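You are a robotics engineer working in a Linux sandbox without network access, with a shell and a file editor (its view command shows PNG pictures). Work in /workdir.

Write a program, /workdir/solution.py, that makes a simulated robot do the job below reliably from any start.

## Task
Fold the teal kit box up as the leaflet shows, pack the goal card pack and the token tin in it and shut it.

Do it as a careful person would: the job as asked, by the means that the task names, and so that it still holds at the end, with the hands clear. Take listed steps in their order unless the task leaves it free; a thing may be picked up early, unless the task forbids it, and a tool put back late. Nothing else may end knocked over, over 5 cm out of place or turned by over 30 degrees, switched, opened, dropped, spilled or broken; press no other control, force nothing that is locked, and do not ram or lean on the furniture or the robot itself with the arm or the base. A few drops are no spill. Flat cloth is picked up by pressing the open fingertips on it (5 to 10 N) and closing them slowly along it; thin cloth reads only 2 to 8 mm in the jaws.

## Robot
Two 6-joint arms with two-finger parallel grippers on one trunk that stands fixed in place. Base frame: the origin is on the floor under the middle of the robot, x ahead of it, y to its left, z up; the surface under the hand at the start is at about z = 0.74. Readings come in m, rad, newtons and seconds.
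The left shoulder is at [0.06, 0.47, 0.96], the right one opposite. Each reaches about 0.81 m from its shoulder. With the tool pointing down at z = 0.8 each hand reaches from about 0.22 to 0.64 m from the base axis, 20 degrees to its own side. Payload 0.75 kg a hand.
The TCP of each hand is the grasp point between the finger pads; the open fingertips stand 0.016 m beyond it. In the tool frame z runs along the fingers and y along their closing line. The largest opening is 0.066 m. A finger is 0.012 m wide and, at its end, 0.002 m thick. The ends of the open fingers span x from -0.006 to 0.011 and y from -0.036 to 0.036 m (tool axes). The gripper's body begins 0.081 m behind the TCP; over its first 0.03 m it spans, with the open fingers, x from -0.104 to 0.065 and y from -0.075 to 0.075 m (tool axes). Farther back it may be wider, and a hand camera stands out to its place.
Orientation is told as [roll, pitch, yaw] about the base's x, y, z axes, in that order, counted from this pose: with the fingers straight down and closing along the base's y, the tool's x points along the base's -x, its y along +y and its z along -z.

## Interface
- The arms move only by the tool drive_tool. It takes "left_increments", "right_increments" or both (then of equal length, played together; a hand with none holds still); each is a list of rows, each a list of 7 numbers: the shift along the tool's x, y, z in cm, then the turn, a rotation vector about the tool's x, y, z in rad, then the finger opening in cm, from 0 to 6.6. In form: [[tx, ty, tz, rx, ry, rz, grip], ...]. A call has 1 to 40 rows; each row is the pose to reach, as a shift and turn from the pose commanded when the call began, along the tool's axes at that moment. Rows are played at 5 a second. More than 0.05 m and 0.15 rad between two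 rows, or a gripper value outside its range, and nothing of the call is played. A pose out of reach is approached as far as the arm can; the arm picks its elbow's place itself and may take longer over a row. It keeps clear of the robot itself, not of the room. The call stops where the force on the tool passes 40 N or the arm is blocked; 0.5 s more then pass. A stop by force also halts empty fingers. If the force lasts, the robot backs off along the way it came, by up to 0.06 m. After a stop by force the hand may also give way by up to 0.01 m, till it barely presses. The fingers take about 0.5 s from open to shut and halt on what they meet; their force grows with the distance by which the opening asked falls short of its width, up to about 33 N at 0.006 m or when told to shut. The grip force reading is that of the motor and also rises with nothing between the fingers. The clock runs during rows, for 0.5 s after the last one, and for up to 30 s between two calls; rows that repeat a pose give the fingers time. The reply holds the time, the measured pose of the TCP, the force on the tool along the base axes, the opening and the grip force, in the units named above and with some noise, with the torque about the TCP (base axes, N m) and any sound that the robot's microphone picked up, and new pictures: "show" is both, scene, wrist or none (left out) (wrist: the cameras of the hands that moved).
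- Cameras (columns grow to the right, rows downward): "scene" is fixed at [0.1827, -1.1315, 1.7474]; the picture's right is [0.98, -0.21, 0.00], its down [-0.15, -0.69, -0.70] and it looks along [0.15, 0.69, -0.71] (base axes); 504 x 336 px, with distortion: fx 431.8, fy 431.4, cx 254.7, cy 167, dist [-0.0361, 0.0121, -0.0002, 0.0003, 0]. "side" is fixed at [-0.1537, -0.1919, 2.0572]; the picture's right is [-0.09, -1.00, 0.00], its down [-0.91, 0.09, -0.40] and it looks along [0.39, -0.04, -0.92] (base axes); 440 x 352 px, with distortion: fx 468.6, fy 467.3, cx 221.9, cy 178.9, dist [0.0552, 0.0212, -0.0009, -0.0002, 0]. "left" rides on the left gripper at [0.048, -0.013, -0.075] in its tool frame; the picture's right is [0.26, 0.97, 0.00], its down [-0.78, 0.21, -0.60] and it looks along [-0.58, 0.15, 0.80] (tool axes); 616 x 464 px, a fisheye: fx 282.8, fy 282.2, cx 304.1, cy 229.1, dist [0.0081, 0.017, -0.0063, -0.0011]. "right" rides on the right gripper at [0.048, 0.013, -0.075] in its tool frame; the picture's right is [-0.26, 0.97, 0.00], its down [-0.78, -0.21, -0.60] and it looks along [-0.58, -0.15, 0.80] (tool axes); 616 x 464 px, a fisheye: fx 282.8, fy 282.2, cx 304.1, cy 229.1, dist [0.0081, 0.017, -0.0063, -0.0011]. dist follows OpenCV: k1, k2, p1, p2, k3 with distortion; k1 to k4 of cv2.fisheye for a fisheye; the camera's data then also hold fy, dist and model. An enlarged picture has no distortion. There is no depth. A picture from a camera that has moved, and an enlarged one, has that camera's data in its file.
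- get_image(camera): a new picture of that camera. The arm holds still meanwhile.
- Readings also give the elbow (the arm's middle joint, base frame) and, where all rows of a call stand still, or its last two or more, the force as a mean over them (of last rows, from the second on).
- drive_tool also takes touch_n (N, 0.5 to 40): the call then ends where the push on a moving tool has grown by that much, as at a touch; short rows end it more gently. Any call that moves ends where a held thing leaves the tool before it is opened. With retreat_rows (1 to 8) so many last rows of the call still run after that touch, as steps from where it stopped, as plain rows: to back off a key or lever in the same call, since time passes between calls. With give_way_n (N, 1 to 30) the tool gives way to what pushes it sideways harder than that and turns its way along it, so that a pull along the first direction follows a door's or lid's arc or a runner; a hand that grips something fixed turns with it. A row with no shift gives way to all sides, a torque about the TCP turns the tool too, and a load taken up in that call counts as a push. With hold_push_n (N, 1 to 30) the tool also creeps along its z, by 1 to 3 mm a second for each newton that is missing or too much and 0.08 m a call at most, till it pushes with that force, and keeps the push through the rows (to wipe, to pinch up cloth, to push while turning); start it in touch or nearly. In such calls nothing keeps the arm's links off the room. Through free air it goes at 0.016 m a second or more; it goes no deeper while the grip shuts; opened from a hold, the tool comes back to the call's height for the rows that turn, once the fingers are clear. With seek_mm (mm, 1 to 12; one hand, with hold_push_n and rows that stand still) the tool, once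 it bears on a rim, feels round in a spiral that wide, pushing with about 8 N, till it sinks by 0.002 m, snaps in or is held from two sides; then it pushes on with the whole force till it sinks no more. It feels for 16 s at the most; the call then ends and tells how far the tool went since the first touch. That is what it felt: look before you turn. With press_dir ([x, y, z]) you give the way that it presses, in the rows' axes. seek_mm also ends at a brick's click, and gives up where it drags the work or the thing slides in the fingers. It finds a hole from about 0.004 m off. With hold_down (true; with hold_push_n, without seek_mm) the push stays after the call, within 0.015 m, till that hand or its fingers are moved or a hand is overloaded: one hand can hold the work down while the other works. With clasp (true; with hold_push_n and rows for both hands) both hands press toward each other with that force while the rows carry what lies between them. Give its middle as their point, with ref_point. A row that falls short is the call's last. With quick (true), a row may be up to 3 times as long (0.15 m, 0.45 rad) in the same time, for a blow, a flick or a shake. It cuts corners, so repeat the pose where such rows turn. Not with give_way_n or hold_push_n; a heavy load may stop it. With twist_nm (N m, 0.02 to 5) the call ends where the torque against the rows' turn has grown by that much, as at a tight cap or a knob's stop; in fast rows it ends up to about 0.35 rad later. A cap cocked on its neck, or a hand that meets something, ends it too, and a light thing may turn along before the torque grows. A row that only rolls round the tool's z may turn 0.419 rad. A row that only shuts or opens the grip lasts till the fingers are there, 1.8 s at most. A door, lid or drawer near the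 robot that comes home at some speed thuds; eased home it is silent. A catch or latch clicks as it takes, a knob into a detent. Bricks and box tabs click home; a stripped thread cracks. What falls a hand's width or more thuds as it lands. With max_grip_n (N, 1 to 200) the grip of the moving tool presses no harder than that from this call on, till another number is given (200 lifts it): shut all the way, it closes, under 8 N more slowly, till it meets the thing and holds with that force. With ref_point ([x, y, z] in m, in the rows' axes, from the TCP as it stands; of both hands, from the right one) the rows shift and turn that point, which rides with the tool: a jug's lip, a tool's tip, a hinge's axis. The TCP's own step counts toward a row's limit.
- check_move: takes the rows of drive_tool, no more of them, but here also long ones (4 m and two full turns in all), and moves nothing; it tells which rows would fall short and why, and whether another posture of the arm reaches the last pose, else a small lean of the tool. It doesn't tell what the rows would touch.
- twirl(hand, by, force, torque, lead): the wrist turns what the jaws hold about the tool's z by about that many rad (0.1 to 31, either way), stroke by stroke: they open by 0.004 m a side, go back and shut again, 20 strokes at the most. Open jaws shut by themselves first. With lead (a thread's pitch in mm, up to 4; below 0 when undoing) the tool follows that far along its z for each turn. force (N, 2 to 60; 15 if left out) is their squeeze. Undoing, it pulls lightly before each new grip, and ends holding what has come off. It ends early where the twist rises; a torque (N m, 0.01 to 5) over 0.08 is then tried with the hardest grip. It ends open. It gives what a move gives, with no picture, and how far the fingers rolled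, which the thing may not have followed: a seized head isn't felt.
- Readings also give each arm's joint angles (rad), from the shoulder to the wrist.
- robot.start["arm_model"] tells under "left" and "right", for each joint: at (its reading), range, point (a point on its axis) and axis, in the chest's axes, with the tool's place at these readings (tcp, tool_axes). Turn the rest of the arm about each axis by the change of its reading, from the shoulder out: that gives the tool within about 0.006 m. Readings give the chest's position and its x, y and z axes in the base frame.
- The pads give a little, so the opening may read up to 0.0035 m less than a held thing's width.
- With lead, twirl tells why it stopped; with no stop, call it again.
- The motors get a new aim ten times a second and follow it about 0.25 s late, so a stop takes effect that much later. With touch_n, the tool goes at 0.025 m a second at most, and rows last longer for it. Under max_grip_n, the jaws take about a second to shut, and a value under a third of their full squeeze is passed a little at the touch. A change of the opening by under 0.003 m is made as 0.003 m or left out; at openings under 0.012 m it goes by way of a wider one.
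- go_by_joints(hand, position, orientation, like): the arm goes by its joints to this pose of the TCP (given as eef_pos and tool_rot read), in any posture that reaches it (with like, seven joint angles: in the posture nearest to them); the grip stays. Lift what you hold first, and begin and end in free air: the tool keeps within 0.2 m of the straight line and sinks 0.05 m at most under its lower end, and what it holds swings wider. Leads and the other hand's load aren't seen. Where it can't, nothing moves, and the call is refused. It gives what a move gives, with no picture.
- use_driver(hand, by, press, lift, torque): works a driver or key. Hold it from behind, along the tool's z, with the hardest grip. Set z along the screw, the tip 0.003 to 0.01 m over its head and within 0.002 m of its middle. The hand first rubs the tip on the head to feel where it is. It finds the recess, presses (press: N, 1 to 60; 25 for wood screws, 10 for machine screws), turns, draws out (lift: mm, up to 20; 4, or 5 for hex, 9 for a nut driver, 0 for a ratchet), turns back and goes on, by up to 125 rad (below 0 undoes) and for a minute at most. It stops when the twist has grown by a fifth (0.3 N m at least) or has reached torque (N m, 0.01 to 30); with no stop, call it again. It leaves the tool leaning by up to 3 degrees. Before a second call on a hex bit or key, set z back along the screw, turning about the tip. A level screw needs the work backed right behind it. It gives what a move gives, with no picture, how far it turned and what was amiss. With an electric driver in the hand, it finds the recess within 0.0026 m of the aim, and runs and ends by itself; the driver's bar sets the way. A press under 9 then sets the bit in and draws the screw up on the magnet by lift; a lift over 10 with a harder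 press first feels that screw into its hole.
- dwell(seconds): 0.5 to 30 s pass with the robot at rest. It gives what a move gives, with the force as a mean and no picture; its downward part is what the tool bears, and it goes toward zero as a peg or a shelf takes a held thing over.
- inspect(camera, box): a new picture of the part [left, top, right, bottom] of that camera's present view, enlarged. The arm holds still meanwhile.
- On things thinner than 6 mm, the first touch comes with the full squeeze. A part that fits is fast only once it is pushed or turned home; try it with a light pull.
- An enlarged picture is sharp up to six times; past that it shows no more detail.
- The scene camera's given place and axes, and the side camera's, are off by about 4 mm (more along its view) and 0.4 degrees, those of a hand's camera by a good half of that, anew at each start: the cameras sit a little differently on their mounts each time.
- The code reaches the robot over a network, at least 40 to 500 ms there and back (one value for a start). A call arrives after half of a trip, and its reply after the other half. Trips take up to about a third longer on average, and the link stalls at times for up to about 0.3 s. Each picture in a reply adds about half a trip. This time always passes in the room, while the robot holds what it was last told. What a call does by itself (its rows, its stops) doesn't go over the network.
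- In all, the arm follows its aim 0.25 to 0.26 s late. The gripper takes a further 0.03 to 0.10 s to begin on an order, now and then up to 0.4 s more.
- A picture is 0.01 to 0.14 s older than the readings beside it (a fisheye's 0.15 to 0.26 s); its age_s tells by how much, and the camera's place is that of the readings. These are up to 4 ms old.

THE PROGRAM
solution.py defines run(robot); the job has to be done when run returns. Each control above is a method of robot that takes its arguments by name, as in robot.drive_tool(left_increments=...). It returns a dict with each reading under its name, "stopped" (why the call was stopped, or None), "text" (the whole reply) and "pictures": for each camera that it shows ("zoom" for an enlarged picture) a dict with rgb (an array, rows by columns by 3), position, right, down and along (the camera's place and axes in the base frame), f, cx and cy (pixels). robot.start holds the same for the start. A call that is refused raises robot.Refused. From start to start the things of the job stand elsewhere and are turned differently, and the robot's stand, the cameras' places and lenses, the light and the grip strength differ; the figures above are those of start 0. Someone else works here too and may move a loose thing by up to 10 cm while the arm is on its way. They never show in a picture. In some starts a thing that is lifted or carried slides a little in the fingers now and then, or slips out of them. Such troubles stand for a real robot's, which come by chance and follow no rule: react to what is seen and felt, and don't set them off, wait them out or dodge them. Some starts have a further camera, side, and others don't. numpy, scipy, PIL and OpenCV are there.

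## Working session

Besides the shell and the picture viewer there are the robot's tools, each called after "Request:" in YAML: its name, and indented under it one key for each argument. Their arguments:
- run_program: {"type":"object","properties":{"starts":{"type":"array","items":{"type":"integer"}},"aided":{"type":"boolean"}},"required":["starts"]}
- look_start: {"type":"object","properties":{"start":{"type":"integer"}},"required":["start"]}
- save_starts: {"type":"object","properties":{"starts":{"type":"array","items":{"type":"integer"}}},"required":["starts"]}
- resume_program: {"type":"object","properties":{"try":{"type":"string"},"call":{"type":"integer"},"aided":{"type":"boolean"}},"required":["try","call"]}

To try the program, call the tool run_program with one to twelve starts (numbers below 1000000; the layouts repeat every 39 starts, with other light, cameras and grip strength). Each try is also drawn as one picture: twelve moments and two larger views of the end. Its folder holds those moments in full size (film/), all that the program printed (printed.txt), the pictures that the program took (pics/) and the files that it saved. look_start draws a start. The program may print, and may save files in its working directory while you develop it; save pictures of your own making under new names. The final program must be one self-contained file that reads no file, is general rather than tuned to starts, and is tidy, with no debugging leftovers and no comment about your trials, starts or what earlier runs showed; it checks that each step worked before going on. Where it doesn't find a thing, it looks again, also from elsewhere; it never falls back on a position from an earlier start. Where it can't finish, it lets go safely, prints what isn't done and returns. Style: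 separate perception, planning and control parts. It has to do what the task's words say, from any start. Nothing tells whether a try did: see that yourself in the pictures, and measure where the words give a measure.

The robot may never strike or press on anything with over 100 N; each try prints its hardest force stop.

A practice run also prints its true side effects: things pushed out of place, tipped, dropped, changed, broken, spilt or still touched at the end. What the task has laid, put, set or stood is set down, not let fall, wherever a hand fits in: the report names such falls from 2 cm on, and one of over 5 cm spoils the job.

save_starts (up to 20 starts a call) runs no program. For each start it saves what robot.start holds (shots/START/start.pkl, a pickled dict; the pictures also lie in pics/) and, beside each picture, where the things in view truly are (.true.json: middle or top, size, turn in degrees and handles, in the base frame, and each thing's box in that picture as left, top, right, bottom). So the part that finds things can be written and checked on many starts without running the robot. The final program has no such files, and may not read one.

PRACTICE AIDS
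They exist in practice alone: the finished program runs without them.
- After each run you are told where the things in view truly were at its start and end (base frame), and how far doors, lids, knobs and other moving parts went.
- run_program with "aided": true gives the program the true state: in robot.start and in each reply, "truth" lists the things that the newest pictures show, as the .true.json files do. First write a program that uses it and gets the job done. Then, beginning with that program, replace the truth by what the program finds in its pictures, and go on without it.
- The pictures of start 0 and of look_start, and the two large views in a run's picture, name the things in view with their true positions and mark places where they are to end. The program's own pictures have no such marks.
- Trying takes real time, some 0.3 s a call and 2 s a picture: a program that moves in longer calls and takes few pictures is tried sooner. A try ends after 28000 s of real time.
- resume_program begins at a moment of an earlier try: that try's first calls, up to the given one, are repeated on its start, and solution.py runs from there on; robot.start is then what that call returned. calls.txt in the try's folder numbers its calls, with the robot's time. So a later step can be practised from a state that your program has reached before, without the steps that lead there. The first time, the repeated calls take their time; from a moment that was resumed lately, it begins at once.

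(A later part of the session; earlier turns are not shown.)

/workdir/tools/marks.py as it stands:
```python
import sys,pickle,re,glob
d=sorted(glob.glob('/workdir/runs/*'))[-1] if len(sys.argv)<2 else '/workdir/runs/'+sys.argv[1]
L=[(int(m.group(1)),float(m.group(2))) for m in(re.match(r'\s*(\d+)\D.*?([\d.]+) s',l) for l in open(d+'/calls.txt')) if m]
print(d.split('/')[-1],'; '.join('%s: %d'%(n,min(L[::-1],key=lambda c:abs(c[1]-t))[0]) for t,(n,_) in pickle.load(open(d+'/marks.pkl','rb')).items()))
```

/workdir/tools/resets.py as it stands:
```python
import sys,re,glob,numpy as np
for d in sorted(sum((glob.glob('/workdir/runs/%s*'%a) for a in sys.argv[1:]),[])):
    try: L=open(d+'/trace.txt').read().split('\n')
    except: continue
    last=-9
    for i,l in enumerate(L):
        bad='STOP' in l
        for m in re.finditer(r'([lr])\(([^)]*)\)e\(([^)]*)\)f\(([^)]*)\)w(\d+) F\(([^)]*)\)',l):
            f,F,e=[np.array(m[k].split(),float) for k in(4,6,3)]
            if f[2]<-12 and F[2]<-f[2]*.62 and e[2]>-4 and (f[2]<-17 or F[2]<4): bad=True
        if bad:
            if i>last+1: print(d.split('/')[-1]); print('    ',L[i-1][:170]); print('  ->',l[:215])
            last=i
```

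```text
truly, at the end (base frame, m): teal kit box middle [0.38, 0.05, 0.742], turned -5.0 degrees; goal card pack middle [0.598, -0.099, 0.749], turned -1.0 degrees; teal kit box inside top [0.38, 0.051, 0.743], turned -5.0 degrees; token tin middle [0.567, 0.051, 0.749], turned -147.0 degrees; teal kit box inner wall middle [0.373, -0.03, 0.8], turned to 54.8 degrees (shut 90.0, open 0.0); teal kit box wall top middle [0.372, -0.044, 0.782], turned to 20.9 degrees (shut 90.0, open 0.0); teal kit box lid flap middle [0.401, 0.3, 0.804], turned to 1.3 degrees (shut 90.0, open 0.0); teal kit box lid middle [0.394, 0.224, 0.769], turned to 24.5 degrees (shut 90.0, open 0.0); teal kit box right front ear middle [0.436, -0.026, 0.768], turned to 84.3 degrees (shut 90.0, open 0.0); teal kit box right lid wing middle [0.49, 0.219, 0.77], turned to 0.1 degrees (shut 90.0, open 0.0); teal kit box front wall middle [0.373, -0.033, 0.76], turned to 58.8 degrees (shut 90.0, open 0.0); teal kit box right back ear middle [0.45, 0.115, 0.767], turned to 84.8 degrees (shut 90.0, open 0.0); teal kit box left front ear middle [0.312, -0.014, 0.769], turned to 87.4 degrees (shut 90.0, open 0.0); teal kit box left back ear middle [0.321, 0.125, 0.768], turned to 85.2 degrees (shut 90.0, open 0.0); teal kit box back wall middle [0.388, 0.143, 0.742], turned to -0.0 degrees (shut 90.0, open 0.0); teal kit box left lid wing middle [0.299, 0.235, 0.77], turned to 0.0 degrees (shut 90.0, open 0.0)
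truly, parts that move: teal kit box right lid wing turns from 90 (shut) to 0 (open) degrees: 0 at the start, 0 to 0.1 on the way, 0.1 at the end; teal kit box lid turns from 90 (shut) to 0 (open) degrees: -0 at the start, -0 to 29.1 on the way, 24.5 at the end; teal kit box right back ear turns from 90 (shut) to 0 (open) degrees: 0 at the start, -10.8 to 160.3 on the way, 84.8 at the end; teal kit box lid flap turns from 90 (shut) to 0 (open) degrees: 0 at the start, 0 to 1.5 on the way, 1.3 at the end; teal kit box back wall turns from 90 (shut) to 0 (open) degrees: -0 at the start, -1.6 to 3.3 on the way, -0 at the end; teal kit box front wall turns from 90 (shut) to 0 (open) degrees: -0 at the start, -2.9 to 101.4 on the way, 58.8 at the end; teal kit box left front ear turns from 90 (shut) to 0 (open) degrees: -0 at the start, -14.3 to 147.2 on the way, 87.4 at the end; teal kit box wall top turns from 90 (shut) to 0 (open) degrees: -0 at the start, -0.2 to 43.8 on the way, 20.9 at the end

start 14: the program ran to its end; ended at 1332 s after 432 calls; force stops 0; side effects: none; picture: runs/091_start14/film.png
truly, at the start (base frame, m): teal kit box middle [0.29, -0.021, 0.741], turned -39.0 degrees; goal card pack middle [0.545, 0.061, 0.749], turned -17.0 degrees; teal kit box inside top [0.291, -0.019, 0.743], turned -39.0 degrees; token tin middle [0.529, 0.213, 0.749], turned 48.0 degrees; teal kit box lid flap middle [0.455, 0.186, 0.741], turned to 0.0 degrees (shut 90.0, open 0.0); teal kit box left lid wing middle [0.33, 0.183, 0.741], turned to 0.0 degrees (shut 90.0, open 0.0); teal kit box lid middle [0.403, 0.121, 0.741], turned to 0.0 degrees (shut 90.0, open 0.0); teal kit box front wall middle [0.231, -0.094, 0.741], turned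 to -0.0 degrees (shut 90.0, open 0.0); teal kit box wall top middle [0.216, -0.113, 0.741], turned to -0.0 degrees (shut 90.0, open 0.0); teal kit box right side middle [0.372, -0.087, 0.741], turned to 0.0 degrees (shut 90.0, open 0.0); teal kit box right front ear middle [0.312, -0.161, 0.741], turned to -0.0 degrees (shut 90.0, open 0.0); teal kit box inner wall middle [0.2, -0.132, 0.741], turned to 0.0 degrees (shut 90.0, open 0.0); teal kit box left side middle [0.207, 0.045, 0.741], turned to 0.0 degrees (shut 90.0, open 0.0); teal kit box back wall middle [0.348, 0.052, 0.741], turned to -0.0 degrees (shut 90.0, open 0.0); teal kit box left front ear middle [0.148, -0.029, 0.741], turned to -0.0 degrees (shut 90.0, open 0.0); teal kit box right lid wing middle [0.479, 0.063, 0.741], turned to 0.0 degrees (shut 90.0, open 0.0)
truly, at the end (base frame, m): teal kit box middle [0.303, 0.039, 0.741], turned -1.0 degrees; goal card pack middle [0.331, 0.037, 0.752], turned -1.0 degrees; teal kit box inside top [0.303, 0.041, 0.743], turned -1.0 degrees; token tin middle [0.268, 0.042, 0.752], turned -44.0 degrees; teal kit box wall top middle [0.303, -0.029, 0.785], turned to 86.6 degrees (shut 90.0, open 0.0); teal kit box right front ear middle [0.36, -0.03, 0.763], turned to 89.5 degrees (shut 90.0, open 0.0); teal kit box front wall middle [0.303, -0.032, 0.763], turned to 89.3 degrees (shut 90.0, open 0.0); teal kit box inner wall middle [0.303, -0.025, 0.764], turned to 92.5 degrees (shut 90.0, open 0.0); teal kit box lid flap middle [0.303, -0.021, 0.761], turned to 84.1 degrees (shut 90.0, open 0.0); teal kit box right back ear middle [0.364, 0.107, 0.763], turned to 89.3 degrees (shut 90.0, open 0.0); teal kit box back wall middle [0.304, 0.112, 0.763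], turned to 87.3 degrees (shut 90.0, open 0.0); teal kit box lid middle [0.303, 0.046, 0.781], turned to 95.4 degrees (shut 90.0, open 0.0); teal kit box right lid wing middle [0.383, 0.044, 0.765], turned to 89.7 degrees (shut 90.0, open 0.0); teal kit box right side middle [0.387, 0.039, 0.763], turned to 89.7 degrees (shut 90.0, open 0.0); teal kit box left back ear middle [0.244, 0.109, 0.763], turned to 89.4 degrees (shut 90.0, open 0.0); teal kit box left lid wing middle [0.225, 0.045, 0.765], turned to 94.3 degrees (shut 90.0, open 0.0)
truly, parts that move: teal kit box lid flap turns from 90 (shut) to 0 (open) degrees: 0 at the start, 0 to 128.4 on the way, 84.1 at the end; teal kit box left lid wing turns from 90 (shut) to 0 (open) degrees: 0 at the start, 0 to 172 on the way, 94.3 at the end; teal kit box lid turns from 90 (shut) to 0 (open) degrees: 0 at the start, 0 to 95.4 on the way, 95.4 at the end; teal kit box front wall turns from 90 (shut) to 0 (open) degrees: -0 at the start, -3.7 to 91 on the way, 89.3 at the end; teal kit box wall top turns from 90 (shut) to 0 (open) degrees: -0 at the start, -0.2 to 86.7 on the way, 86.6 at the end; teal kit box right side turns from 90 (shut) to 0 (open) degrees: 0 at the start, 0 to 142.6 on the way, 89.7 at the end; teal kit box right front ear turns from 90 (shut) to 0 (open) degrees: -0 at the start, -18.2 to 149.4 on the way, 89.5 at the end; teal kit box inner wall turns from 90 (shut) to 0 (open) degrees: 0 at the start, 0 to 123.2 on the way, 92.5 at the end

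start 16: the program ran to its end; ended at 1411 s after 432 calls; force stops 0; side effects: none; picture: runs/091_start16/film.png
truly, at the start (base frame, m): teal kit box middle [0.263, -0.002, 0.741], turned 32.0 degrees; goal card pack middle [0.485, 0.02, 0.749], turned -40.0 degrees; teal kit box inside top [0.263, -0.001, 0.743], turned 32.0 degrees; token tin middle [0.48, 0.189, 0.749], turned 50.0 degrees; teal kit box front wall middle [0.313, -0.081, 0.741], turned to -0.0 degrees (shut 90.0, open 0.0); teal kit box wall top middle [0.327, -0.102, 0.741], turned to -0.0 degrees (shut 90.0, open 0.0); teal kit box inner wall middle [0.34, -0.122, 0.741], turned to 0.0 degrees (shut 90.0, open 0.0); teal kit box right front ear middle [0.404, -0.026, 0.741], turned to -0.0 degrees (shut 90.0, open 0.0); teal kit box right side middle [0.353, 0.055, 0.741], turned to 0.0 degrees (shut 90.0, open 0.0); teal kit box left front ear middle [0.225, -0.139, 0.741], turned to -0.0 degrees (shut 90.0, open 0.0); teal kit box left side middle [0.174, -0.059, 0.741], turned to 0.0 degrees (shut 90.0, open 0.0); teal kit box back wall middle [0.213, 0.077, 0.741], turned to -0.0 degrees (shut 90.0, open 0.0); teal kit box right back ear middle [0.303, 0.133, 0.741], turned to 0.0 degrees (shut 90.0, open 0.0); teal kit box right lid wing middle [0.246, 0.205, 0.741], turned to 0.0 degrees (shut 90.0, open 0.0); box leaflet middle [0.477, -0.369, 0.873], turned -92.0 degrees; teal kit box lid middle [0.166, 0.151, 0.741], turned to -0.0 degrees (shut 90.0, open 0.0)
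truly, at the end (base frame, m): teal kit box middle [0.303, 0.029, 0.741], turned 6.0 degrees; goal card pack middle [0.332, 0.034, 0.752], turned 8.0 degrees; teal kit box inside top [0.302, 0.03, 0.743], turned 6.0 degrees; token tin middle [0.264, 0.021, 0.752], turned -33.0 degrees; teal kit box wall top middle [0.31, -0.039, 0.785], turned to 81.8 degrees (shut 90.0, open 0.0); teal kit box front wall middle [0.31, -0.043, 0.763], turned to 89.4 degrees (shut 90.0, open 0.0); teal kit box inner wall middle [0.309, -0.036, 0.764], turned to 97.1 degrees (shut 90.0, open 0.0); teal kit box right front ear middle [0.366, -0.033, 0.763], turned to 89.5 degrees (shut 90.0, open 0.0); teal kit box lid flap middle [0.309, -0.031, 0.762], turned to 84.4 degrees (shut 90.0, open 0.0); teal kit box right back ear middle [0.355, 0.103, 0.763], turned to 89.3 degrees (shut 90.0, open 0.0); teal kit box lid middle [0.302, 0.036, 0.782], turned to 95.2 degrees (shut 90.0, open 0.0); teal kit box back wall middle [0.295, 0.101, 0.763], turned to 87.2 degrees (shut 90.0, open 0.0); teal kit box left front ear middle [0.253, -0.045, 0.763], turned to 89.5 degrees (shut 90.0, open 0.0); teal kit box right lid wing middle [0.381, 0.042, 0.765], turned to 89.7 degrees (shut 90.0, open 0.0); teal kit box right side middle [0.386, 0.037, 0.763], turned to 89.7 degrees (shut 90.0, open 0.0); teal kit box left back ear middle [0.236, 0.091, 0.763], turned to 89.3 degrees (shut 90.0, open 0.0)
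truly, parts that move: teal kit box front wall turns from 90 (shut) to 0 (open) degrees: -0 at the start, -3 to 93.5 on the way, 89.4 at the end; teal kit box wall top turns from 90 (shut) to 0 (open) degrees: -0 at the start, -0.1 to 81.9 on the way, 81.8 at the end; teal kit box inner wall turns from 90 (shut) to 0 (open) degrees: 0 at the start, 0 to 123.7 on the way, 97.1 at the end; teal kit box right front ear turns from 90 (shut) to 0 (open) degrees: -0 at the start, -20.7 to 148 on the way, 89.5 at the end; teal kit box right side turns from 90 (shut) to 0 (open) degrees: 0 at the start, 0 to 144.1 on the way, 89.7 at the end; teal kit box left front ear turns from 90 (shut) to 0 (open) degrees: -0 at the start, -15.1 to 147.1 on the way, 89.5 at the end; teal kit box left side turns from 90 (shut) to 0 (open) degrees: 0 at the start, 0 to 144.4 on the way, 89.7 at the end; teal kit box back wall turns from 90 (shut) to 0 (open) degrees: -0 at the start, -2.8 to 91.5 on the way, 87.2 at the end

start 18: the program ran to its end; ended at 1178 s after 432 calls; force stops 1, the hardest at 40 N; side effects: none; picture: runs/091_start18/film.png
truly, at the start (base frame, m): teal kit box middle [0.33, -0.159, 0.741], turned 16.0 degrees; goal card pack middle [0.601, -0.222, 0.749], turned -164.0 degrees; teal kit box inside top [0.329, -0.157, 0.743], turned 16.0 degrees; token tin middle [0.567, -0.105, 0.749], turned 20.0 degrees; teal kit box right lid wing middle [0.371, 0.044, 0.741], turned to 0.0 degrees (shut 90.0, open 0.0); teal kit box right back ear middle [0.405, -0.041, 0.741], turned to 0.0 degrees (shut 90.0, open 0.0); teal kit box lid middle [0.28, 0.015, 0.741], turned to -0.0 degrees (shut 90.0, open 0.0); teal kit box back wall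 middle [0.304, -0.069, 0.741], turned to -0.0 degrees (shut 90.0, open 0.0); teal kit box lid flap middle [0.256, 0.095, 0.741], turned to 0.0 degrees (shut 90.0, open 0.0); teal kit box right side middle [0.431, -0.13, 0.741], turned to 0.0 degrees (shut 90.0, open 0.0); teal kit box left lid wing middle [0.187, -0.009, 0.741], turned to 0.0 degrees (shut 90.0, open 0.0); teal kit box left back ear middle [0.203, -0.099, 0.741], turned to 0.0 degrees (shut 90.0, open 0.0); teal kit box inner wall middle [0.369, -0.296, 0.741], turned to 0.0 degrees (shut 90.0, open 0.0); teal kit box left side middle [0.228, -0.188, 0.741], turned to 0.0 degrees (shut 90.0, open 0.0); teal kit box wall top middle [0.363, -0.273, 0.741], turned to -0.0 degrees (shut 90.0, open 0.0); teal kit box front wall middle [0.356, -0.249, 0.741], turned to -0.0 degrees (shut 90.0, open 0.0)
truly, at the end (base frame, m): teal kit box middle [0.338, -0.004, 0.741], turned -1.0 degrees; goal card pack middle [0.362, -0.008, 0.752], turned 179.0 degrees; teal kit box inside top [0.338, -0.003, 0.743], turned -1.0 degrees; token tin middle [0.303, -0.005, 0.752], turned -11.0 degrees; teal kit box wall top middle [0.337, -0.073, 0.785], turned to 79.8 degrees (shut 90.0, open 0.0); teal kit box right front ear middle [0.394, -0.073, 0.763], turned to 89.5 degrees (shut 90.0, open 0.0); teal kit box front wall middle [0.337, -0.076, 0.763], turned to 89.4 degrees (shut 90.0, open 0.0); teal kit box inner wall middle [0.337, -0.069, 0.765], turned to 99.1 degrees (shut 90.0, open 0.0); teal kit box lid flap middle [0.337, -0.064, 0.761], turned to 84.1 degrees (shut 90.0, open 0.0); teal kit box right back ear middle [0.398, 0.064, 0.763], turned to 89.4 degrees (shut 90.0, open 0.0); teal kit box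 back wall middle [0.338, 0.068, 0.763], turned to 87.3 degrees (shut 90.0, open 0.0); teal kit box lid middle [0.338, 0.003, 0.781], turned to 95.5 degrees (shut 90.0, open 0.0); teal kit box left front ear middle [0.28, -0.072, 0.763], turned to 89.5 degrees (shut 90.0, open 0.0); teal kit box right lid wing middle [0.414, 0.0, 0.765], turned to 101.6 degrees (shut 90.0, open 0.0); teal kit box right side middle [0.422, -0.005, 0.763], turned to 89.7 degrees (shut 90.0, open 0.0); teal kit box left back ear middle [0.279, 0.065, 0.763], turned to 89.3 degrees (shut 90.0, open 0.0)
truly, parts that move: teal kit box right lid wing turns from 90 (shut) to 0 (open) degrees: 0 at the start, 0 to 172 on the way, 101.6 at the end; teal kit box right back ear turns from 90 (shut) to 0 (open) degrees: 0 at the start, -21.5 to 161.4 on the way, 89.4 at the end; teal kit box lid turns from 90 (shut) to 0 (open) degrees: -0 at the start, -0 to 95.5 on the way, 95.5 at the end; teal kit box back wall turns from 90 (shut) to 0 (open) degrees: -0 at the start, -4.3 to 90.6 on the way, 87.3 at the end; teal kit box lid flap turns from 90 (shut) to 0 (open) degrees: 0 at the start, 0 to 126.4 on the way, 84.1 at the end; teal kit box right side turns from 90 (shut) to 0 (open) degrees: 0 at the start, 0 to 144.3 on the way, 89.7 at the end; teal kit box left lid wing turns from 90 (shut) to 0 (open) degrees: 0 at the start, 0 to 167.8 on the way, 87.5 at the end; teal kit box left back ear turns from 90 (shut) to 0 (open) degrees: 0 at the start, -23.1 to 157.4 on the way, 89.3 at the end

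start 19: the program ran to its end; ended at 1314 s after 412 calls; force stops 0; side effects: none; picture: runs/091_start19/film.png
truly, at the start (base frame, m): teal kit box middle [0.282, 0.093, 0.741], turned 2.0 degrees; goal card pack middle [0.522, 0.083, 0.749], turned 146.0 degrees; teal kit box inside top [0.282, 0.095, 0.743], turned 2.0 degrees; token tin middle [0.578, 0.197, 0.749], turned -95.0 degrees; teal kit box right lid wing middle [0.371, 0.281, 0.741], turned to 0.0 degrees (shut 90.0, open 0.0); teal kit box right back ear middle [0.384, 0.19, 0.741], turned to 0.0 degrees (shut 90.0, open 0.0); teal kit box lid middle [0.275, 0.275, 0.741], turned to -0.0 degrees (shut 90.0, open 0.0); teal kit box lid flap middle [0.272, 0.358, 0.741], turned to -0.0 degrees (shut 90.0, open 0.0); teal kit box back wall middle [0.278, 0.187, 0.741], turned to -0.0 degrees (shut 90.0, open 0.0); teal kit box front wall middle [0.285, 0.0, 0.741], turned to -0.0 degrees (shut 90.0, open 0.0); teal kit box wall top middle [0.286, -0.025, 0.741], turned to -0.0 degrees (shut 90.0, open 0.0); teal kit box inner wall middle [0.287, -0.049, 0.741], turned to -0.0 degrees (shut 90.0, open 0.0); teal kit box right front ear middle [0.391, 0.002, 0.741], turned to -0.0 degrees (shut 90.0, open 0.0); teal kit box left front ear middle [0.18, -0.006, 0.741], turned to -0.0 degrees (shut 90.0, open 0.0); teal kit box right side middle [0.387, 0.097, 0.741], turned to 0.0 degrees (shut 90.0, open 0.0); teal kit box left lid wing middle [0.18, 0.274, 0.741], turned to 0.0 degrees (shut 90.0, open 0.0)
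truly, at the end (base frame, m): teal kit box middle [0.308, 0.032, 0.741], turned -1.0 degrees; goal card pack middle [0.332, 0.034, 0.752], turned 0.0 degrees; teal kit box inside top [0.308, 0.033, 0.743], turned -1.0 degrees; token tin middle [0.266, 0.034, 0.752], turned 174.0 degrees; teal kit box wall top middle [0.307, -0.037, 0.785], turned to 83.2 degrees (shut 90.0, open 0.0); teal kit box right front ear middle [0.364, -0.037, 0.763], turned to 89.5 degrees (shut 90.0, open 0.0); teal kit box front wall middle [0.307, -0.04, 0.763], turned to 89.3 degrees (shut 90.0, open 0.0); teal kit box inner wall middle [0.307, -0.033, 0.764], turned to 95.8 degrees (shut 90.0, open 0.0); teal kit box lid flap middle [0.307, -0.029, 0.765], turned to 85.6 degrees (shut 90.0, open 0.0); teal kit box lid middle [0.308, 0.039, 0.783], turned to 93.9 degrees (shut 90.0, open 0.0); teal kit box right back ear middle [0.368, 0.099, 0.763], turned to 89.3 degrees (shut 90.0, open 0.0); teal kit box back wall middle [0.309, 0.104, 0.763], turned to 87.2 degrees (shut 90.0, open 0.0); teal kit box left front ear middle [0.25, -0.036, 0.763], turned to 89.5 degrees (shut 90.0, open 0.0); teal kit box right lid wing middle [0.387, 0.035, 0.767], turned to 90.8 degrees (shut 90.0, open 0.0); teal kit box right side middle [0.392, 0.031, 0.763], turned to 89.6 degrees (shut 90.0, open 0.0); teal kit box left back ear middle [0.249, 0.101, 0.763], turned to 89.3 degrees (shut 90.0, open 0.0)
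truly, parts that move: teal kit box right lid wing turns from 90 (shut) to 0 (open) degrees: 0 at the start, 0 to 172 on the way, 90.8 at the end; teal kit box right back ear turns from 90 (shut) to 0 (open) degrees: 0 at the start, -14.2 to 161.4 on the way, 89.3 at the end; teal kit box lid turns from 90 (shut) to 0 (open) degrees: -0 at the start, -0 to 94 on the way, 93.9 at the end; teal kit box lid flap turns from 90 (shut) to 0 (open) degrees: -0 at the start, -0 to 129.2 on the way, 85.6 at the end; teal kit box back wall turns from 90 (shut) to 0 (open) degrees: -0 at the start, -2.4 to 90.6 on the way, 87.2 at the end; teal kit box front wall turns from 90 (shut) to 0 (open) degrees: -0 at the start, -2.2 to 91.3 on the way, 89.3 at the end; teal kit box wall top turns from 90 (shut) to 0 (open) degrees: -0 at the start, -0.2 to 83.4 on the way, 83.2 at the end; teal kit box inner wall turns from 90 (shut) to 0 (open) degrees: -0 at the start, -0 to 125 on the way, 95.8 at the end
```

```bash
cd /workdir && python3 tools/brief.py 091_start11 2500 | sed -E 's/hover [0-9]+>[0-9]+ d[0-9]+ //g'; for n in 4 5 7 8 9 14 16 18 19; do echo "== $n"; grep -h "Trying again\|Giving" runs/091_start$n/printed.txt | sort | uniq -c; done; python3 tools/marks.py 091_start11 | tail -12
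```

```text
091_start11: room 698 234 476 -268 #0 > lid28 #1 Fs78 #2 > Ns55 Ns77 #3 Fbe85 #4 > Ns68 Nbe86 #5 Ffe79 #6 > Nfe77 #7 > iw54 #8 > Fs78 > !(right hand): 40 N! d(2 43 5) fw52 wt1 iw54 Ffe79 Ns77 Nfe78 > > !(right hand): 46 N! d(-4 35 5) fw54 wt0/6 iw59/54 Fs78 Ffe79 Nfe78 > > > !(right hand): 43 N! d(-5 37 4) fw50/55 wt6 iw63/54 Fs78 Ffe79 Nfe79 Nbe94/85 > > > d(5 11 -6) fw58 wt89/21 iw66/54 Ffe103/84 > wt92/20 iw72/54 Fs78 Ffe101/84 Ns85/72 Nfe103/87 > wt89/20 iw75/54 Ffe100/84 Nfe102/87 !(right hand): 46 N! fw69/58 wt87/20 iw62/54 Fbe70/84 Fw=-8/0 EXC Trouble('could not lock the front wall') [('work', 242), ('g', 59), ('fold', 209)] t1031
== 4
== 5
== 7
== 8
== 9
== 14
== 16
== 18
== 19
091_start11 0 crease the lid: 11; 0 act: 20; 1 act: 27; 2 raise the near side: 47; 2 act: 53; 2 act: 76; 3 act: 91; 4 turn in the near back ear: 109; 4 act: 115; 5 act: 133; 6 turn in the near front ear: 148; 6 act: 154; 7 crease the inner wall: 171; 7 act: 177; 8 lock the front wall: 186; 8 act: 198; 8 act: 237; 8 act: 280; 8 act: 323; 8 act: 371
```

```bash
cd /workdir && python3 tools/resets.py 091 | cut -c1-200 | head -40; cat tools/seg.py; cat tools/debug.py | head -90
```

```text
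091_start11
     216 560.9 roll_front r(50 -60 27)e(1 4 18)f(0 -2 -11)w25 F(-11 -13 31)g17
  -> 217 562.4 roll_front r(50 -59 20)e(1 6 26)f(0 -1 -10)w32 F(3 3 3)g1 STOP stopped in row 4 (right hand): t
091_start11
     253 659.5 roll_front r(50 -61 20)e(5 5 26)f(0 -1 -10)w25 F(-4 -6 38)g0
  -> 254 660.3 roll_front r(50 -61 20)e(9 4 32)f(0 -1 -10)w3 F(0 1 9)g0 STOP stopped in row 1 (right hand): t
091_start11
     296 775.8 roll_front r(50 -60 27)e(2 3 21)f(0 -2 -11)w20 F(-12 -10 33)g21
  -> 297 777.6 roll_front r(50 -61 20)e(4 4 27)f(0 -1 -10)w26 F(2 2 2)g0 STOP stopped in row 4 (right hand): t
091_start11
     387 1014.3 roll_front r(50 -61 20)e(2 6 27)f(0 -1 -10)w25 F(-5 -8 37)g0
  -> 388 1015.1 roll_front r(50 -61 20)e(6 6 33)f(0 -1 -10)w13 F(1 0 8)g1 STOP stopped in row 1 (right hand): t
091_start18
     315 836.2 overfold l(87 220 46)e(-7 2 -4)f(0 0 0)w41 F(-11 10 2)g1 r(0 176 2)e(1 0 1)f(0 0 -21)w0 F(-3 -1 21)g24
  -> 316 838.2 fold_wing l(100 250 130)e(-27 -26 -89)f(0 0 0)w40 F(0 1 3)g0 r(0 176 2)e(1 1 1)f(0 0 -21)w0 F(-2 -2 5)g25 STOP stopped in row 7 (left hand): th
091_start5
     435 1390.7 transfer r(1 -1 9)e(1 0 -1)f(0 0 0)w52 F(-3 3 0)g8
  -> 436 1396.2 transfer r(302 183 59)e(-130 -79 -1)f(0 0 0)w29 F(-3 1 0)g0 STOP stopped in row 19 (right hand): 
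091_start7
     94 254.9 swing r(-66 -58 26)e(-1 -4 2)f(2 1 -6)w45 F(-16 -7 20)g0 l(29 24 2)e(0 3 -1)f(-1 0 -21)w51 F(2 0 21)g0
  -> 95 256.2 swing r(-63 -58 24)e(-2 -4 5)f(4 2 -9)w46 F(-3 -2 5)g0 l(29 24 2)e(1 4 -1)f(-2 -1 -21)w51 F(1 -1 4)g0 STOP stopped in row 2 (right hand): t
091_start7
     131 376.3 tow l(84 0 18)e(1 -2 0)f(0 0 0)w2 F(-1 2 2)g20
  -> 132 378.7 tow l(230 72 93)e(-138 -75 -77)f(0 0 0)w2 F(2 -1 6)g32 STOP stopped in row 9 (left hand): th
091_start7
     143 407.2 tow l(84 0 18)e(1 -4 0)f(0 0 0)w2 F(-2 1 2)g20
  -> 144 409.5 tow l(224 72 93)e(-132 -75 -79)f(0 0 0)w2 F(4 -2 5)g33 STOP stopped in row 9 (left hand): th
091_start7
     155 438.1 tow r(84 0 18)e(-2 4 2)f(0 0 0)w2 F(-2 -6 4)g18
  -> 156 440.9 tow r(220 59 93)e(-125 -24 -85)f(0 0 0)w2 F(4 13 -4)g33 STOP stopped in row 12 (right hand): 
091_start8
     15 59.5 transfer l(1 0 11)e(0 1 -1)f(0 0 0)w52 F(-6 -2 4)g8
  -> 16 62.5 transfer l(12 80 16)e(-2 -21 5)f(0 0 0)w25 F(-1 -1 0)g0 STOP stopped in row 6 (left hand): th
091_start9
     15 57.7 transfer l(1 -1 10)e(0 1 0)f(0 0 0)w52 F(-3 -3 3)g9
  -> 16 60.4 transfer l(57 106 16)e(-37 -69 7)f(0 0 0)w26 F(1 1 1)g0 STOP stopped in row 5 (left hand): th
091_start9
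     310 877.2 roll_front r(50 -60 20)e(0 8 21)f(0 -1 -10)w32 F(-5 -14 35)g7
  -> 311 878.1 roll_front r(50 -60 20)e(3 10 28)f(0 -1 -10)w12 F(0 -3 10)g21 STOP stopped in row 1 (right hand): t
import sys,re
run,step=sys.argv[1:3]; which=[int(a) for a in sys.argv[3:]]
L=open('/workdir/runs/%s/trace.txt'%run).read().split('\n'); segs=[]; on=False
for l in L:
    if not l: continue
    n=l.split()[2]
    if n in('attempt','action'): on=False
    elif n==step and not on: on=True; segs.append([])
    if on: segs[-1].append(l)
print(run,step,len(segs))
for k in which:
    print('--',k); prev={}
    for l in segs[k][1:-1]:
        out=[l.split()[0]]
        for m in re.finditer(r'([lr])\(([^)]*)\)e\(([^)]*)\)f\(([^)]*)\)w(\d+) F\(([^)]*)\)g(\d+)',l):
            out.append('%s(%s)e(%s)f(%s)F(%s)'%m.group(1,2,3,4,6) if prev.get(m[1])!=m[2] or abs(int(m[4].split()[2]))<14 else '%s e(%s)F%s'%(m[1],m[3],m[6].split()[2])); prev[m[1]]=m[2]
        print(*out,'STOP'*('STOP' in l))
exec(open('/workdir/tools/lib.py').read())
import copy,traceback,types
OPT=dict(truth_angles=False,stop=99,verbose=(),resume=None,first=None)
SHORT={'front wall':'fw','wall top':'wt','inner wall':'iw','back wall':'bw','lid':'lid','flap':'flap','far side':'Fs','near side':'Ns','far front ear':'Ffe','near front ear':'Nfe','far back ear':'Fbe','near back ear':'Nbe','far wing':'Fw','near wing':'Nw'}
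def tname(h): return 'teal kit box '+h.replace('far','right').replace('near','left').replace('wing','lid wing').replace('flap','lid flap')
I=lambda a: ' '.join('%d'%round(x) for x in a)
class Spy:
    def __init__(s,r): s.r=r; s.start=r.start; s.Refused=r.Refused; s.T={}; s.age={}; s.n=0; s.t=r.start['t']; s.note(r.start)
    def note(s,r):
        s.t=r.get('t',s.t)
        for t in r.get('truth',[]): s.T[t['name']]=t; s.age[t['name']]=s.t
        for l in r.get('text','').split('\n'):
            if 'out of reach' in l: print('   !',s.t,l[:170])
        odd=[k for k in r if not k.startswith(('left','right','chest')) and k not in('stopped','text','t','pictures','truth','heard','arm_model','taken','stops so far','head pan, tilt')]
        if odd and s.n: print('   keys',s.t,[(k[:60],str(r[k])[:60]) for k in odd])
        if r.get('heard'): print('   heard',s.t,str(r['heard'])[:80])
        return r
    def __getattr__(s,k):
        def f(**a): s.n+=1; return s.note(getattr(s.r,k)(**a))
        return f
    def angle(s,h,fresh=3): n=tname(h); return s.T[n]['now'] if n in s.T and s.t-s.age[n]<fresh else None
    def angles(s,hs,fresh=3): return ' '.join('%s=%s'%(SHORT[h],'?' if s.angle(h,fresh) is None else round(s.angle(h,fresh))) for h in hs)
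    def box(s): b=s.T.get('teal kit box'); return '(%s z%d t%d)'%(I(place_of(b)),b['centre'][2]*1000-741,b['tilt']) if b else ''
_photograph,_look,_fold,_slide_box,_shift,_survey,_play,_track,_pack=Job.photograph,Job.look,Job.fold,Job.slide_box,Job.shift_thing,Job.survey,Hands.play,track_box,Job.pack
LOG=[]; PICS=[]
def photograph(s,*ways): P=_photograph(s,*ways); PICS.extend(P); return P
def track_box(views,guess,loose=(),*a,**k):
    R=JOB.hands.robot; true={h:R.angle(h,6) for h in HINGES}
    LOG.append(dict(t=R.t,pics=PICS[-len(views):],guess=guess.state.copy(),loose=list(loose),true=true,T=copy.deepcopy(R.T),before=JOB.box.state.copy())); del PICS[:-8]
    b=_track(views,guess,loose,*a,**k)
    bad=['%s=%d/%d'%(SHORT[h],b[h],true[h]) if true[h] is not None else '%s=%d'%(SHORT[h],b[h]) for h in HINGES if h in loose or (true[h] is not None and h not in b.held() and (abs(true[h]-b[h])>7.5 or abs(true[h]-guess[h])>9))]
    print('  %.0f see (%s) moved (%s) true%s'%(R.t,I(b.place),I(b.place-guess.place),R.box()),*bad,'s%d'%(100*teal_share(views,b)))
    if OPT['truth_angles']:
        b=b.folded({h:guess[h] if a is None else a for h,a in true.items()}); b=fit_box(views,b,np.r_[20,20,8,np.full(len(HINGES),.3)],(6,4,3,2)).box
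    return b
_check=Job.check_box
def check_box(s,pictures):
    V=s.views(pictures); f=locate_box(V,s.box,108,14,2); a,b,d=teal_share(V,s.box),teal_share(V,f),length(f.place[:2]-s.box.place[:2])
    HOV.append((s.finished,s.box.state.copy(),[s.hands.robot.t],a,b,d,[teal_share(V,s.box.moved(s.box.place+(40*cos(k),40*sin(k),0))) for k in(0,90,180,270)]))
    if b-a>.05: print('  hover %d>%d d%d'%(100*a,100*b,d))
    _check(s,pictures)
Job.check_box=check_box; HOV=[]
def mark(s,name):
    R=s.hands.robot; st=dict(box=s.box.state.copy(),room=tuple(s.room),things={n:(t.place,t.base) for n,t in s.things.items()},finished=s.finished,
        cal={h:vars(c) for h,c in s.calibrations.items()},arms={h:{k:tuple(v) if k=='command' else v for k,v in vars(a).items() if k!='calibration'} for h,a in s.hands.arms.items()},pose={h:tuple(p) for h,p in s.hands.pose.items()},extra={k:getattr(s,k) for k in getattr(s,'KEEP',())})
    MARKS[round(R.t,2)]=(name,copy.deepcopy(st)); save()
def save(all=False): pickle.dump(MARKS,open('marks.pkl','wb')); all and pickle.dump(HOV,open('hov.pkl','wb')); all and pickle.dump((LOG,{h:vars(c) for h,c in JOB.calibrations.items()}),open('looks.pkl','wb'))
def restore(s,st):
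    s.box=Box(st['box']); s.room=Room(*st['room']); s.finished=st['finished']; s.planner=Planner(s.room); vars(s).update(st['extra'])
    for n,(p,b) in st['things'].items(): s.things[n]=s.things[n].moved(p,b)
    for h in HANDS: vars(s.calibrations[h]).update(st['cal'][h]); vars(s.hands.arms[h]).update(st['arms'][h]); s.hands.pose[h]=Pose(*st['pose'][h]); a=s.hands.arms[h]; a.command=Pose(*a.command[:2],OPEN,np.zeros(3),TIP)
class Enough(Exception): pass
def once(job):
    st=STAGES[job.finished]; job.hands.work=job.box; OPT['verbose']=(job.finished,); job.attempt(st.act,job.hands,0); job.look(st.expected(job.box),st.goals)
def staged(f):
    def g(s,stages):
        mark(s,'%d %s'%(s.finished,stages[0].name))
        if s.finished>=OPT['stop']: raise Enough
        print('%d %s'%(s.finished,stages[0].name)); f(s,stages)
    return g
_act=Stage.act
def act(s,hands,more=0):
    if isinstance(hands,Hands): mark(JOB,'%d act'%JOB.finished); print('  act m%d more %d'%(JOB.planner.margin(s,JOB.box.place,JOB.loose_things()),more)); hands.verbose=list(dict.fromkeys(list(s.goals)+OPT.get('watch',[]))) if JOB.finished in OPT['verbose'] else None
    try: return _act(s,hands,more)
    finally: hands.verbose=None
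def play(s,paths,**o):
    v=getattr(s,'verbose',None)
    try: _play(s,paths,**o)
    finally:
        R=s.robot; TR.write('%d %.1f %s '%(R.n,R.t,next((f.name for f in traceback.extract_stack()[::-1] if f.name not in('play','move','go','travel','approach','g','<lambda>')),''))+' '.join('%s(%s)e(%s)f(%s)w%d F(%s)g%d'%(h[0],I(s.aim(h)),I(s.tip(h)-s.aim(h)),I(s.pose[h].force@s.work.axes),s.width(h),I(vec(*s.reply[h+'_force'])@s.work.axes),s.reply[h+'_finger_force']) for h in paths)+(' STOP '+s.reply['stopped'][:32] if s.reply.get('stopped') else '')+'\n')
        if v:
            R=s.robot; R.get_image(camera=OPT.get('camera',RIGHT)); b=R.T.get('teal kit box')
            print('    %.1f'%R.t,*['%s(%s)e(%s)f(%s)w%d'%(h[0],I(s.aim(h)),I(s.tip(h)-s.aim(h)),I(s.pose[h].force@s.work.axes),s.width(h))+OPT.get('forces',0)*(' F(%s)g%d'%(I(vec(*s.reply[h+'_force'])@s.work.axes),s.reply[h+'_finger_force'])) for h in paths],R.angles(v,.1),R.box())
def slide_box(s,place,*a): print('  slide to (%s)'%I(place)); _slide_box(s,place,*a)
def loud(f,key):
    def g(hands,*a,**k):
        hands.verbose=OPT.get('watch',['lid']) if key in OPT['verbose'] and isinstance(hands,Hands) else None
        try: return f(hands,*a,**k)
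        finally: hands.verbose=None
    return g
slide,transfer,tow=loud(slide,'slide'),loud(transfer,'transfer'),loud(tow,'tow')
def shift_thing(s,x):
    mark(s,'%d shift'%s.finished); print('  %s %s %s p%d (%s)>(%s) m%d'%(x.thing.name,x.hold.hand,'grip' if x.hold.grips else 'press',tilt(x.hold),I(x.thing.place),I(x.place),x.score)); _shift(s,x)
    t=s.things[x.thing.name]; T=s.hands.robot.T.get(t.name); print('   now (%s) own (%s)'%(I(t.place),I(s.box.to_own(t.origin))),'true (%s) z%d'%(I(place_of(T)),T['centre'][2]*1000-749) if T else '')
def survey(s): _survey(s); print('%.0f room'%s.hands.robot.t,I(s.room),'box',I(s.box.place),s.hands.robot.box(),*['(%s)'%I(t.place) for t in s.things.values()])
Job.photograph,Job.fold,Job.pack,Job.slide_box,Job.shift_thing,Job.survey,Hands.play,Stage.act=photograph,staged(_fold),staged(_pack),slide_box,shift_thing,survey,play,act
def debug(robot,**opt):
    global JOB,MARKS,TR
    TR=open('trace.txt','w',buffering=1)
    OPT.update(opt); sys.stdout=open('out.txt','w',buffering=1); R=Spy(robot); MARKS={}; t0=time.time()
```

```bash
cd /workdir && awk '$1>=198 && $1<=220' runs/091_start11/trace.txt | cut -c1-170; echo; for n in 4 5 7 8 9 14 16 18 19; do python3 tools/brief.py 091_start$n 1300 | sed -E 's/[NF][bf]e=-?[0-9]+\/-[0-9]+ ?//g; s/hover [0-9]+>[0-9]+ d[0-9]+ //g'; done
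```

```text
198 520.2 attempt l(426 136 215)e(2 -1 1)f(0 0 0)w65 F(-4 4 0)g0 r(426 -124 215)e(0 1 0)f(0 0 0)w66 F(-5 -5 1)g0
199 525.8 roll_front l(0 140 110)e(-1 -1 -2)f(0 0 0)w0 F(0 0 2)g16 r(50 -175 90)e(0 1 0)f(0 0 0)w66 F(2 0 3)g0
200 529.7 reach_under l(0 154 7)e(-1 0 -2)f(0 0 -2)w0 F(2 -1 3)g16
201 532.5 reach_under r(50 -98 18)e(-1 1 1)f(0 0 0)w66 F(-4 -4 4)g0
202 535.1 reach_under l(0 140 75)e(1 0 1)f(0 0 0)w0 F(2 0 -4)g16
203 539.3 roll_front l(-6 34 2)e(1 -1 1)f(0 0 -21)w0 F(2 -5 20)g16
204 540.2 swing r(50 -93 20)e(1 -1 -1)f(0 3 3)w66 F(-5 -8 1)g0 l(-6 34 2)e(1 0 -1)f(0 -2 -21)w0 F(1 0 20)g16
205 541.5 swing r(50 -87 25)e(1 0 -1)f(0 4 2)w66 F(2 -4 -11)g0 l(-6 34 2)e(1 1 -1)f(0 -2 -21)w0 F(-2 3 20)g16
206 542.5 swing r(50 -82 28)e(1 0 -1)f(-1 4 1)w66 F(2 -4 -10)g0 l(-6 34 2)e(1 1 -2)f(1 -2 -21)w0 F(0 1 22)g16
207 543.4 swing r(50 -77 29)e(0 1 0)f(-2 4 1)w66 F(2 -5 -7)g0 l(-6 34 2)e(1 1 -2)f(1 -2 -21)w0 F(-2 3 21)g16
208 545.2 roll_front l(-6 34 2)e(1 1 -2)f(0 -3 -21)w0 F(-1 2 19)g16 r(50 -69 35)e(-3 3 0)f(0 4 0)w66 F(0 -6 -6)g0
209 546.4 roll_front r(50 -72 36)e(1 5 7)f(0 4 0)w45 F(1 -5 7)g0
210 547.8 strain r(50 -60 47)e(-2 3 1)f(0 4 -1)w48 F(-4 -9 4)g1 l(-6 29 2)e(1 2 -2)f(0 -2 -21)w0 F(2 2 23)g16
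211 548.8 strain r(50 -58 43)e(-1 1 1)f(0 1 -2)w43 F(-1 -3 -1)g0 l(-6 29 2)e(1 2 -2)f(0 -1 -21)w0 F(1 0 21)g16
212 550.4 roll_front l(-6 29 2)e(1 2 -2)f(0 0 -21)w0 F(-2 0 20)g16 r(50 -58 39)e(0 1 5)f(0 0 -5)w36 F(-9 -12 16)g0
213 551.9 roll_front l(-6 29 2)e(1 2 -2)f(0 0 -21)w0 F(3 -2 21)g16 r(50 -58 35)e(0 2 10)f(0 -1 -8)w31 F(-11 -14 22)g0
214 553.1 roll_front l(-6 29 2)e(1 2 -2)f(0 1 -21)w0 F(4 -5 22)g16 r(50 -59 31)e(1 4 16)f(0 -2 -10)w28 F(-13 -14 27)g0
215 554.3 roll_front l(-6 29 2)e(1 3 -2)f(0 1 -21)w0 F(-2 -2 21)g16 r(50 -60 27)e(1 5 20)f(0 -2 -11)w27 F(-13 -15 30)g7
216 560.9 roll_front r(50 -60 27)e(1 4 18)f(0 -2 -11)w25 F(-11 -13 31)g17
217 562.4 roll_front r(50 -59 20)e(1 6 26)f(0 -1 -10)w32 F(3 3 3)g1 STOP stopped in row 4 (right hand): t

091_start4: room 596 278 390 -196 #0 [tlg-8 257 -91] [grg10 -141 -318] > lid29 #1 > Fs65 +20 Fs83 #2 > Ns58 !the box may have moved! Ns58 Ns76 #3 > Fs73 Fbe82 #4 > Fs83 > Ns67 Nbe87 #5 > Ffe80 #6 > Nfe50 Nfe81 #7 > > iw54 #8 > > > m0 ~cc fw89 wt86/79 iw94/99 #9 > d(10 -1 5) Nw94 #10 > Fw89 #11 flap58 #12 > bw47/39 lid21/32 flap68/58 s77 #13 > lid28/32 flap58 s79 [grg19 s73 32 0] [trg-19 !a pose is out of the right arm's reach! s73 258 9] [tlg-21 d(-34 -65 -11) Nw116/94 Nw116/94 175 -43] > !the box may have moved! Nw116/94 s79 > Nw94 s74 [trg7 s74 -40 -1] #14 bw87 lid95 s77 DONE t1456
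091_start5: room 594 288 378 -190 #0 [trg3 92 -349] [grg1 151 -438] > lid29 #1 > Fs66 +20 Fs84 #2 > Ns58 Nfe0/8 Ns78 #3 > Fs76 Fbe86 #4 > > Ns70 Nbe86 #5 > Ffe48 Fs75 Ffe84 #6 > Nfe80 #7 > > Fs85 iw54 #8 > > > m0 ~cc fw89 wt86/81 iw93/97 #9 > Nw95 #10 > Fw94 #11 flap59 #12 > !the box may have moved! > bw44/39 lid24/30 #13 > !the box may have moved! > [grg9 28 1] [trg17 !(right hand): the held thing left the tool! -55 -169] [trg18 !the fingers missed the token tin! -97 -118] [trp6 -55 -138] [trg9 s79 -38 0] #14 bw87 lid95 DONE t1596
091_start7: room 698 182 492 -304 #0 > d(13 -8 6) lid29 #1 > Fs79 #2 > d(11 4 6) Ns57 !(right hand): 40 N! d(20 14 7) Ns81 #3 [tlg-13 d(-162 150 -3)E[58, 124, 50]z1t3 Ffe=-6/6 s56 d(13 -6 2)z1t3 bw8/0 Ffe=-4/6 s79 154 -23] [trg11 z2t4 bw11/0 lid10/21 Ffe6 154 -242] > !(left hand): 40 N! z5t10 bw13/0 lid12/22 Fs90/82 s79 > !(left hand): 40 N! d(8 10 0)E[4, 9, 1]z6t12 bw14/0 lid11/23 flap=-6/1 Fs91/81 s78 > !(right hand): 40 N! d(41 -12 22) bw=2/-2 > Fbe86 #4 > Ns72 Nbe85 #5 Ffe82 #6 > Ns73 Nfe79 #7 iw54 #8 > > ~cc fw89 wt86/81 iw93/98 #9 > Nw87 #10 > Fw86 #11 flap65 #12 bw37/33 lid26/31 #13 > [grp-18 88 -169] [grg19 27 2] [trg19 s79 -38 1] #14 > !the box may have moved! s79 > s78 bw87 lid95 DONE t1238
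091_start8: room 590 278 384 -214 #0 [tlg-10 !(left hand): the held thing left the tool! 229 93] [tlg-19 290 76] [grg9 26 -375] > lid29 #1 > Fs83 #2 > d(11 5 6) Ns54 Ns78 #3 > Fs74 Fbe86 #4 > > Ns69 Nbe84 #5 > !the box may have moved! > Fs74 Ffe81 #6 > Nfe80 #7 > iw54 #8 > > > ~cc fw89 wt86/81 iw93/97 #9 > d(12 -4 5) Nw94 #10 > Fw93 #11 flap56 #12 > bw38 lid31 #13 > !the box may have moved! > [grg12 25 -3] [tlg10 182 142] [tlg12 s78 -37 2] #14 bw87 lid95 DONE t1344
091_start9: room 590 326 374 -154 #0 [tlg-7 !(left hand): the held thing left the tool! 177 28] [tlg-15 265 -53] [glg-13 174 -215] > m3 lid29 #1 > Fs68 +17 Fs84 #2 [glg-15 270 -108] [grg2 235 -404] > Ns56 Nfe=-1/9 Ns78 #3 > Fs74 Fbe85 #4 > Ns69 Nbe84 #5 > Fs74 Ffe81 #6 > Fs84 Nfe80 #7 > iw54 #8 > > > ! 815.9 left hand out of reach, approached as far as the arm can: row 4 (row 4: the arm would meet the robot's body; short by 0.012 m and 0.0 rad) m-11 !(right hand): 41 N! d(12 47 7) fw53 wt1 iw55 Ns79 > > ! 930.7 left hand out of reach, approached as far as the arm can: row 5 (row 5: the arm would meet the robot's body; short by 0.007 m and 0.0 rad) m-11 ! 1001.1 left hand out of reach, approached as far as the arm can: row 1 (row 1: the arm would meet the robot's body; short by 0.01 m and 0.035 rad) ~cc fw89 wt86/79 iw93/99 #9 > Nw93 #10 > Fw91 #11 flap56 #12 > bw49/40 lid20/31 #13 > !the box may have moved! bw40 lid31 > [grg17 !the goal card pack may have moved! -58 -320] [grg9 s79 27 -2] [tlg12 s79 190 177] [tlg13 s78 -38 5] #14 bw87 lid95 DONE t1478
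091_start14: room 648 330 420 -162 #0 [grg-15 248 -202] [tlg8 159 273] > d(14 -2 -4) lid29 #1 > Fs67 +20 Fs83 #2 > d(11 7 7) Ns36 Nfe1/9 Ns78 #3 > Fs74 Fbe89 #4 > Ns68 Nbe85 #5 Fs74 Ffe81 #6 > Nfe50 Ns70 Nfe81 #7 > iw54 #8 > > > ~cc fw89 wt86 iw92 #9 > Nw95 #10 > Fw90 #11 flap62 #12 bw47/37 lid19/31 flap71/62 #13 > !the box may have moved! bw42/37 lid25/31 > [grg14 s77 28 -2] [tlg11 s77 214 60] [tlg16 s74 -35 4] #14 bw87 lid95 s79 DONE t1331
091_start16: room 596 326 390 -162 #0 [grg-18 -123 -308] [tlg-7 322 -11] > lid29 #1 > d(10 -6 5) > Fs82 #2 > Ns61 +20 Ns78 #3 > Fs72 Fbe88 #4 > Fs82 > Ns69 Nbe87 #5 > Fs73 Ffe78 #6 > Nfe81 #7 > Fs83 iw53 #8 > > > m-2 ! 902.2 left hand out of reach, approached as far as the arm can: row 17 (row 17: the arm would meet the robot's body; short by 0.005 m and 0.017 rad) ! 908.4 left hand out of reach, approached as far as the arm can: row 1 (row 1: the arm would meet the robot's body; short by 0.009 m and 0.035 rad) ~cc fw89 wt86/81 iw97 #9 > d(13 -4 6) Nw91 #10 > Fw90 #11 flap57 #12 > bw46/41 lid22/29 flap69/58 #13 > flap58 [grg10 !the goal card pack may have moved! -19 -360] [grg8 s76 31 2] [tlg0 s77 170 135] [tlg14 s75 -39 -1] #14 bw87 lid95 s79 DONE t1411
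091_start18: room 704 132 470 -358 #0 > lid28 #1 Fs78 #2 > d(14 3 7) Ns56 > Ns80 #3 Fs72 Fbe86 #4 > Nbe33 Ns71 Nbe85 #5 d(15 3 5) Ffe54 > Ffe79 #6 > Ns72 Nfe78 #7 iw54 #8 > > Ffe94/78 ~cc fw89 wt85/79 iw93/99 #9 > Nw86 #10 > Fw75 +19 !(left hand): 40 N! d(-36 51 -20) Fw78 > +19 Fw102 #11 flap63 Nw101/85 #12 bw37 lid31 Nw101/85 #13 > Nw85 [grp5 105 -275] [grg19 27 -2] [trg12 -36 0] #14 > bw87 lid95 DONE t1178
091_start19: room 642 330 432 -162 #0 > lid28 #1 > Fs64 +20 Fs80 #2 > d(10 5 6) Ns58 m-1 Ns80 #3 > Fs73 Fbe88 #4 > Nbe87 #5 > Fs72 Ffe81 #6 > Nfe79 #7 > iw54 #8 > Fs82 > > ~cc d(11 0 0) fw89 wt83 iw95 #9 > d(10 -2 5) Nw95 #10 > Fw91 #11 flap58 #12 bw45/40 lid21/31 flap76/59 #13 > lid30 flap59 [glg12 !the goal card pack may have moved! 212 50] [glp6 192 86] [glg6 s78 25 3] [tlg11 s78 196 202] [tlg14 s76 -41 3] #14 bw87 lid93 DONE t1313
```

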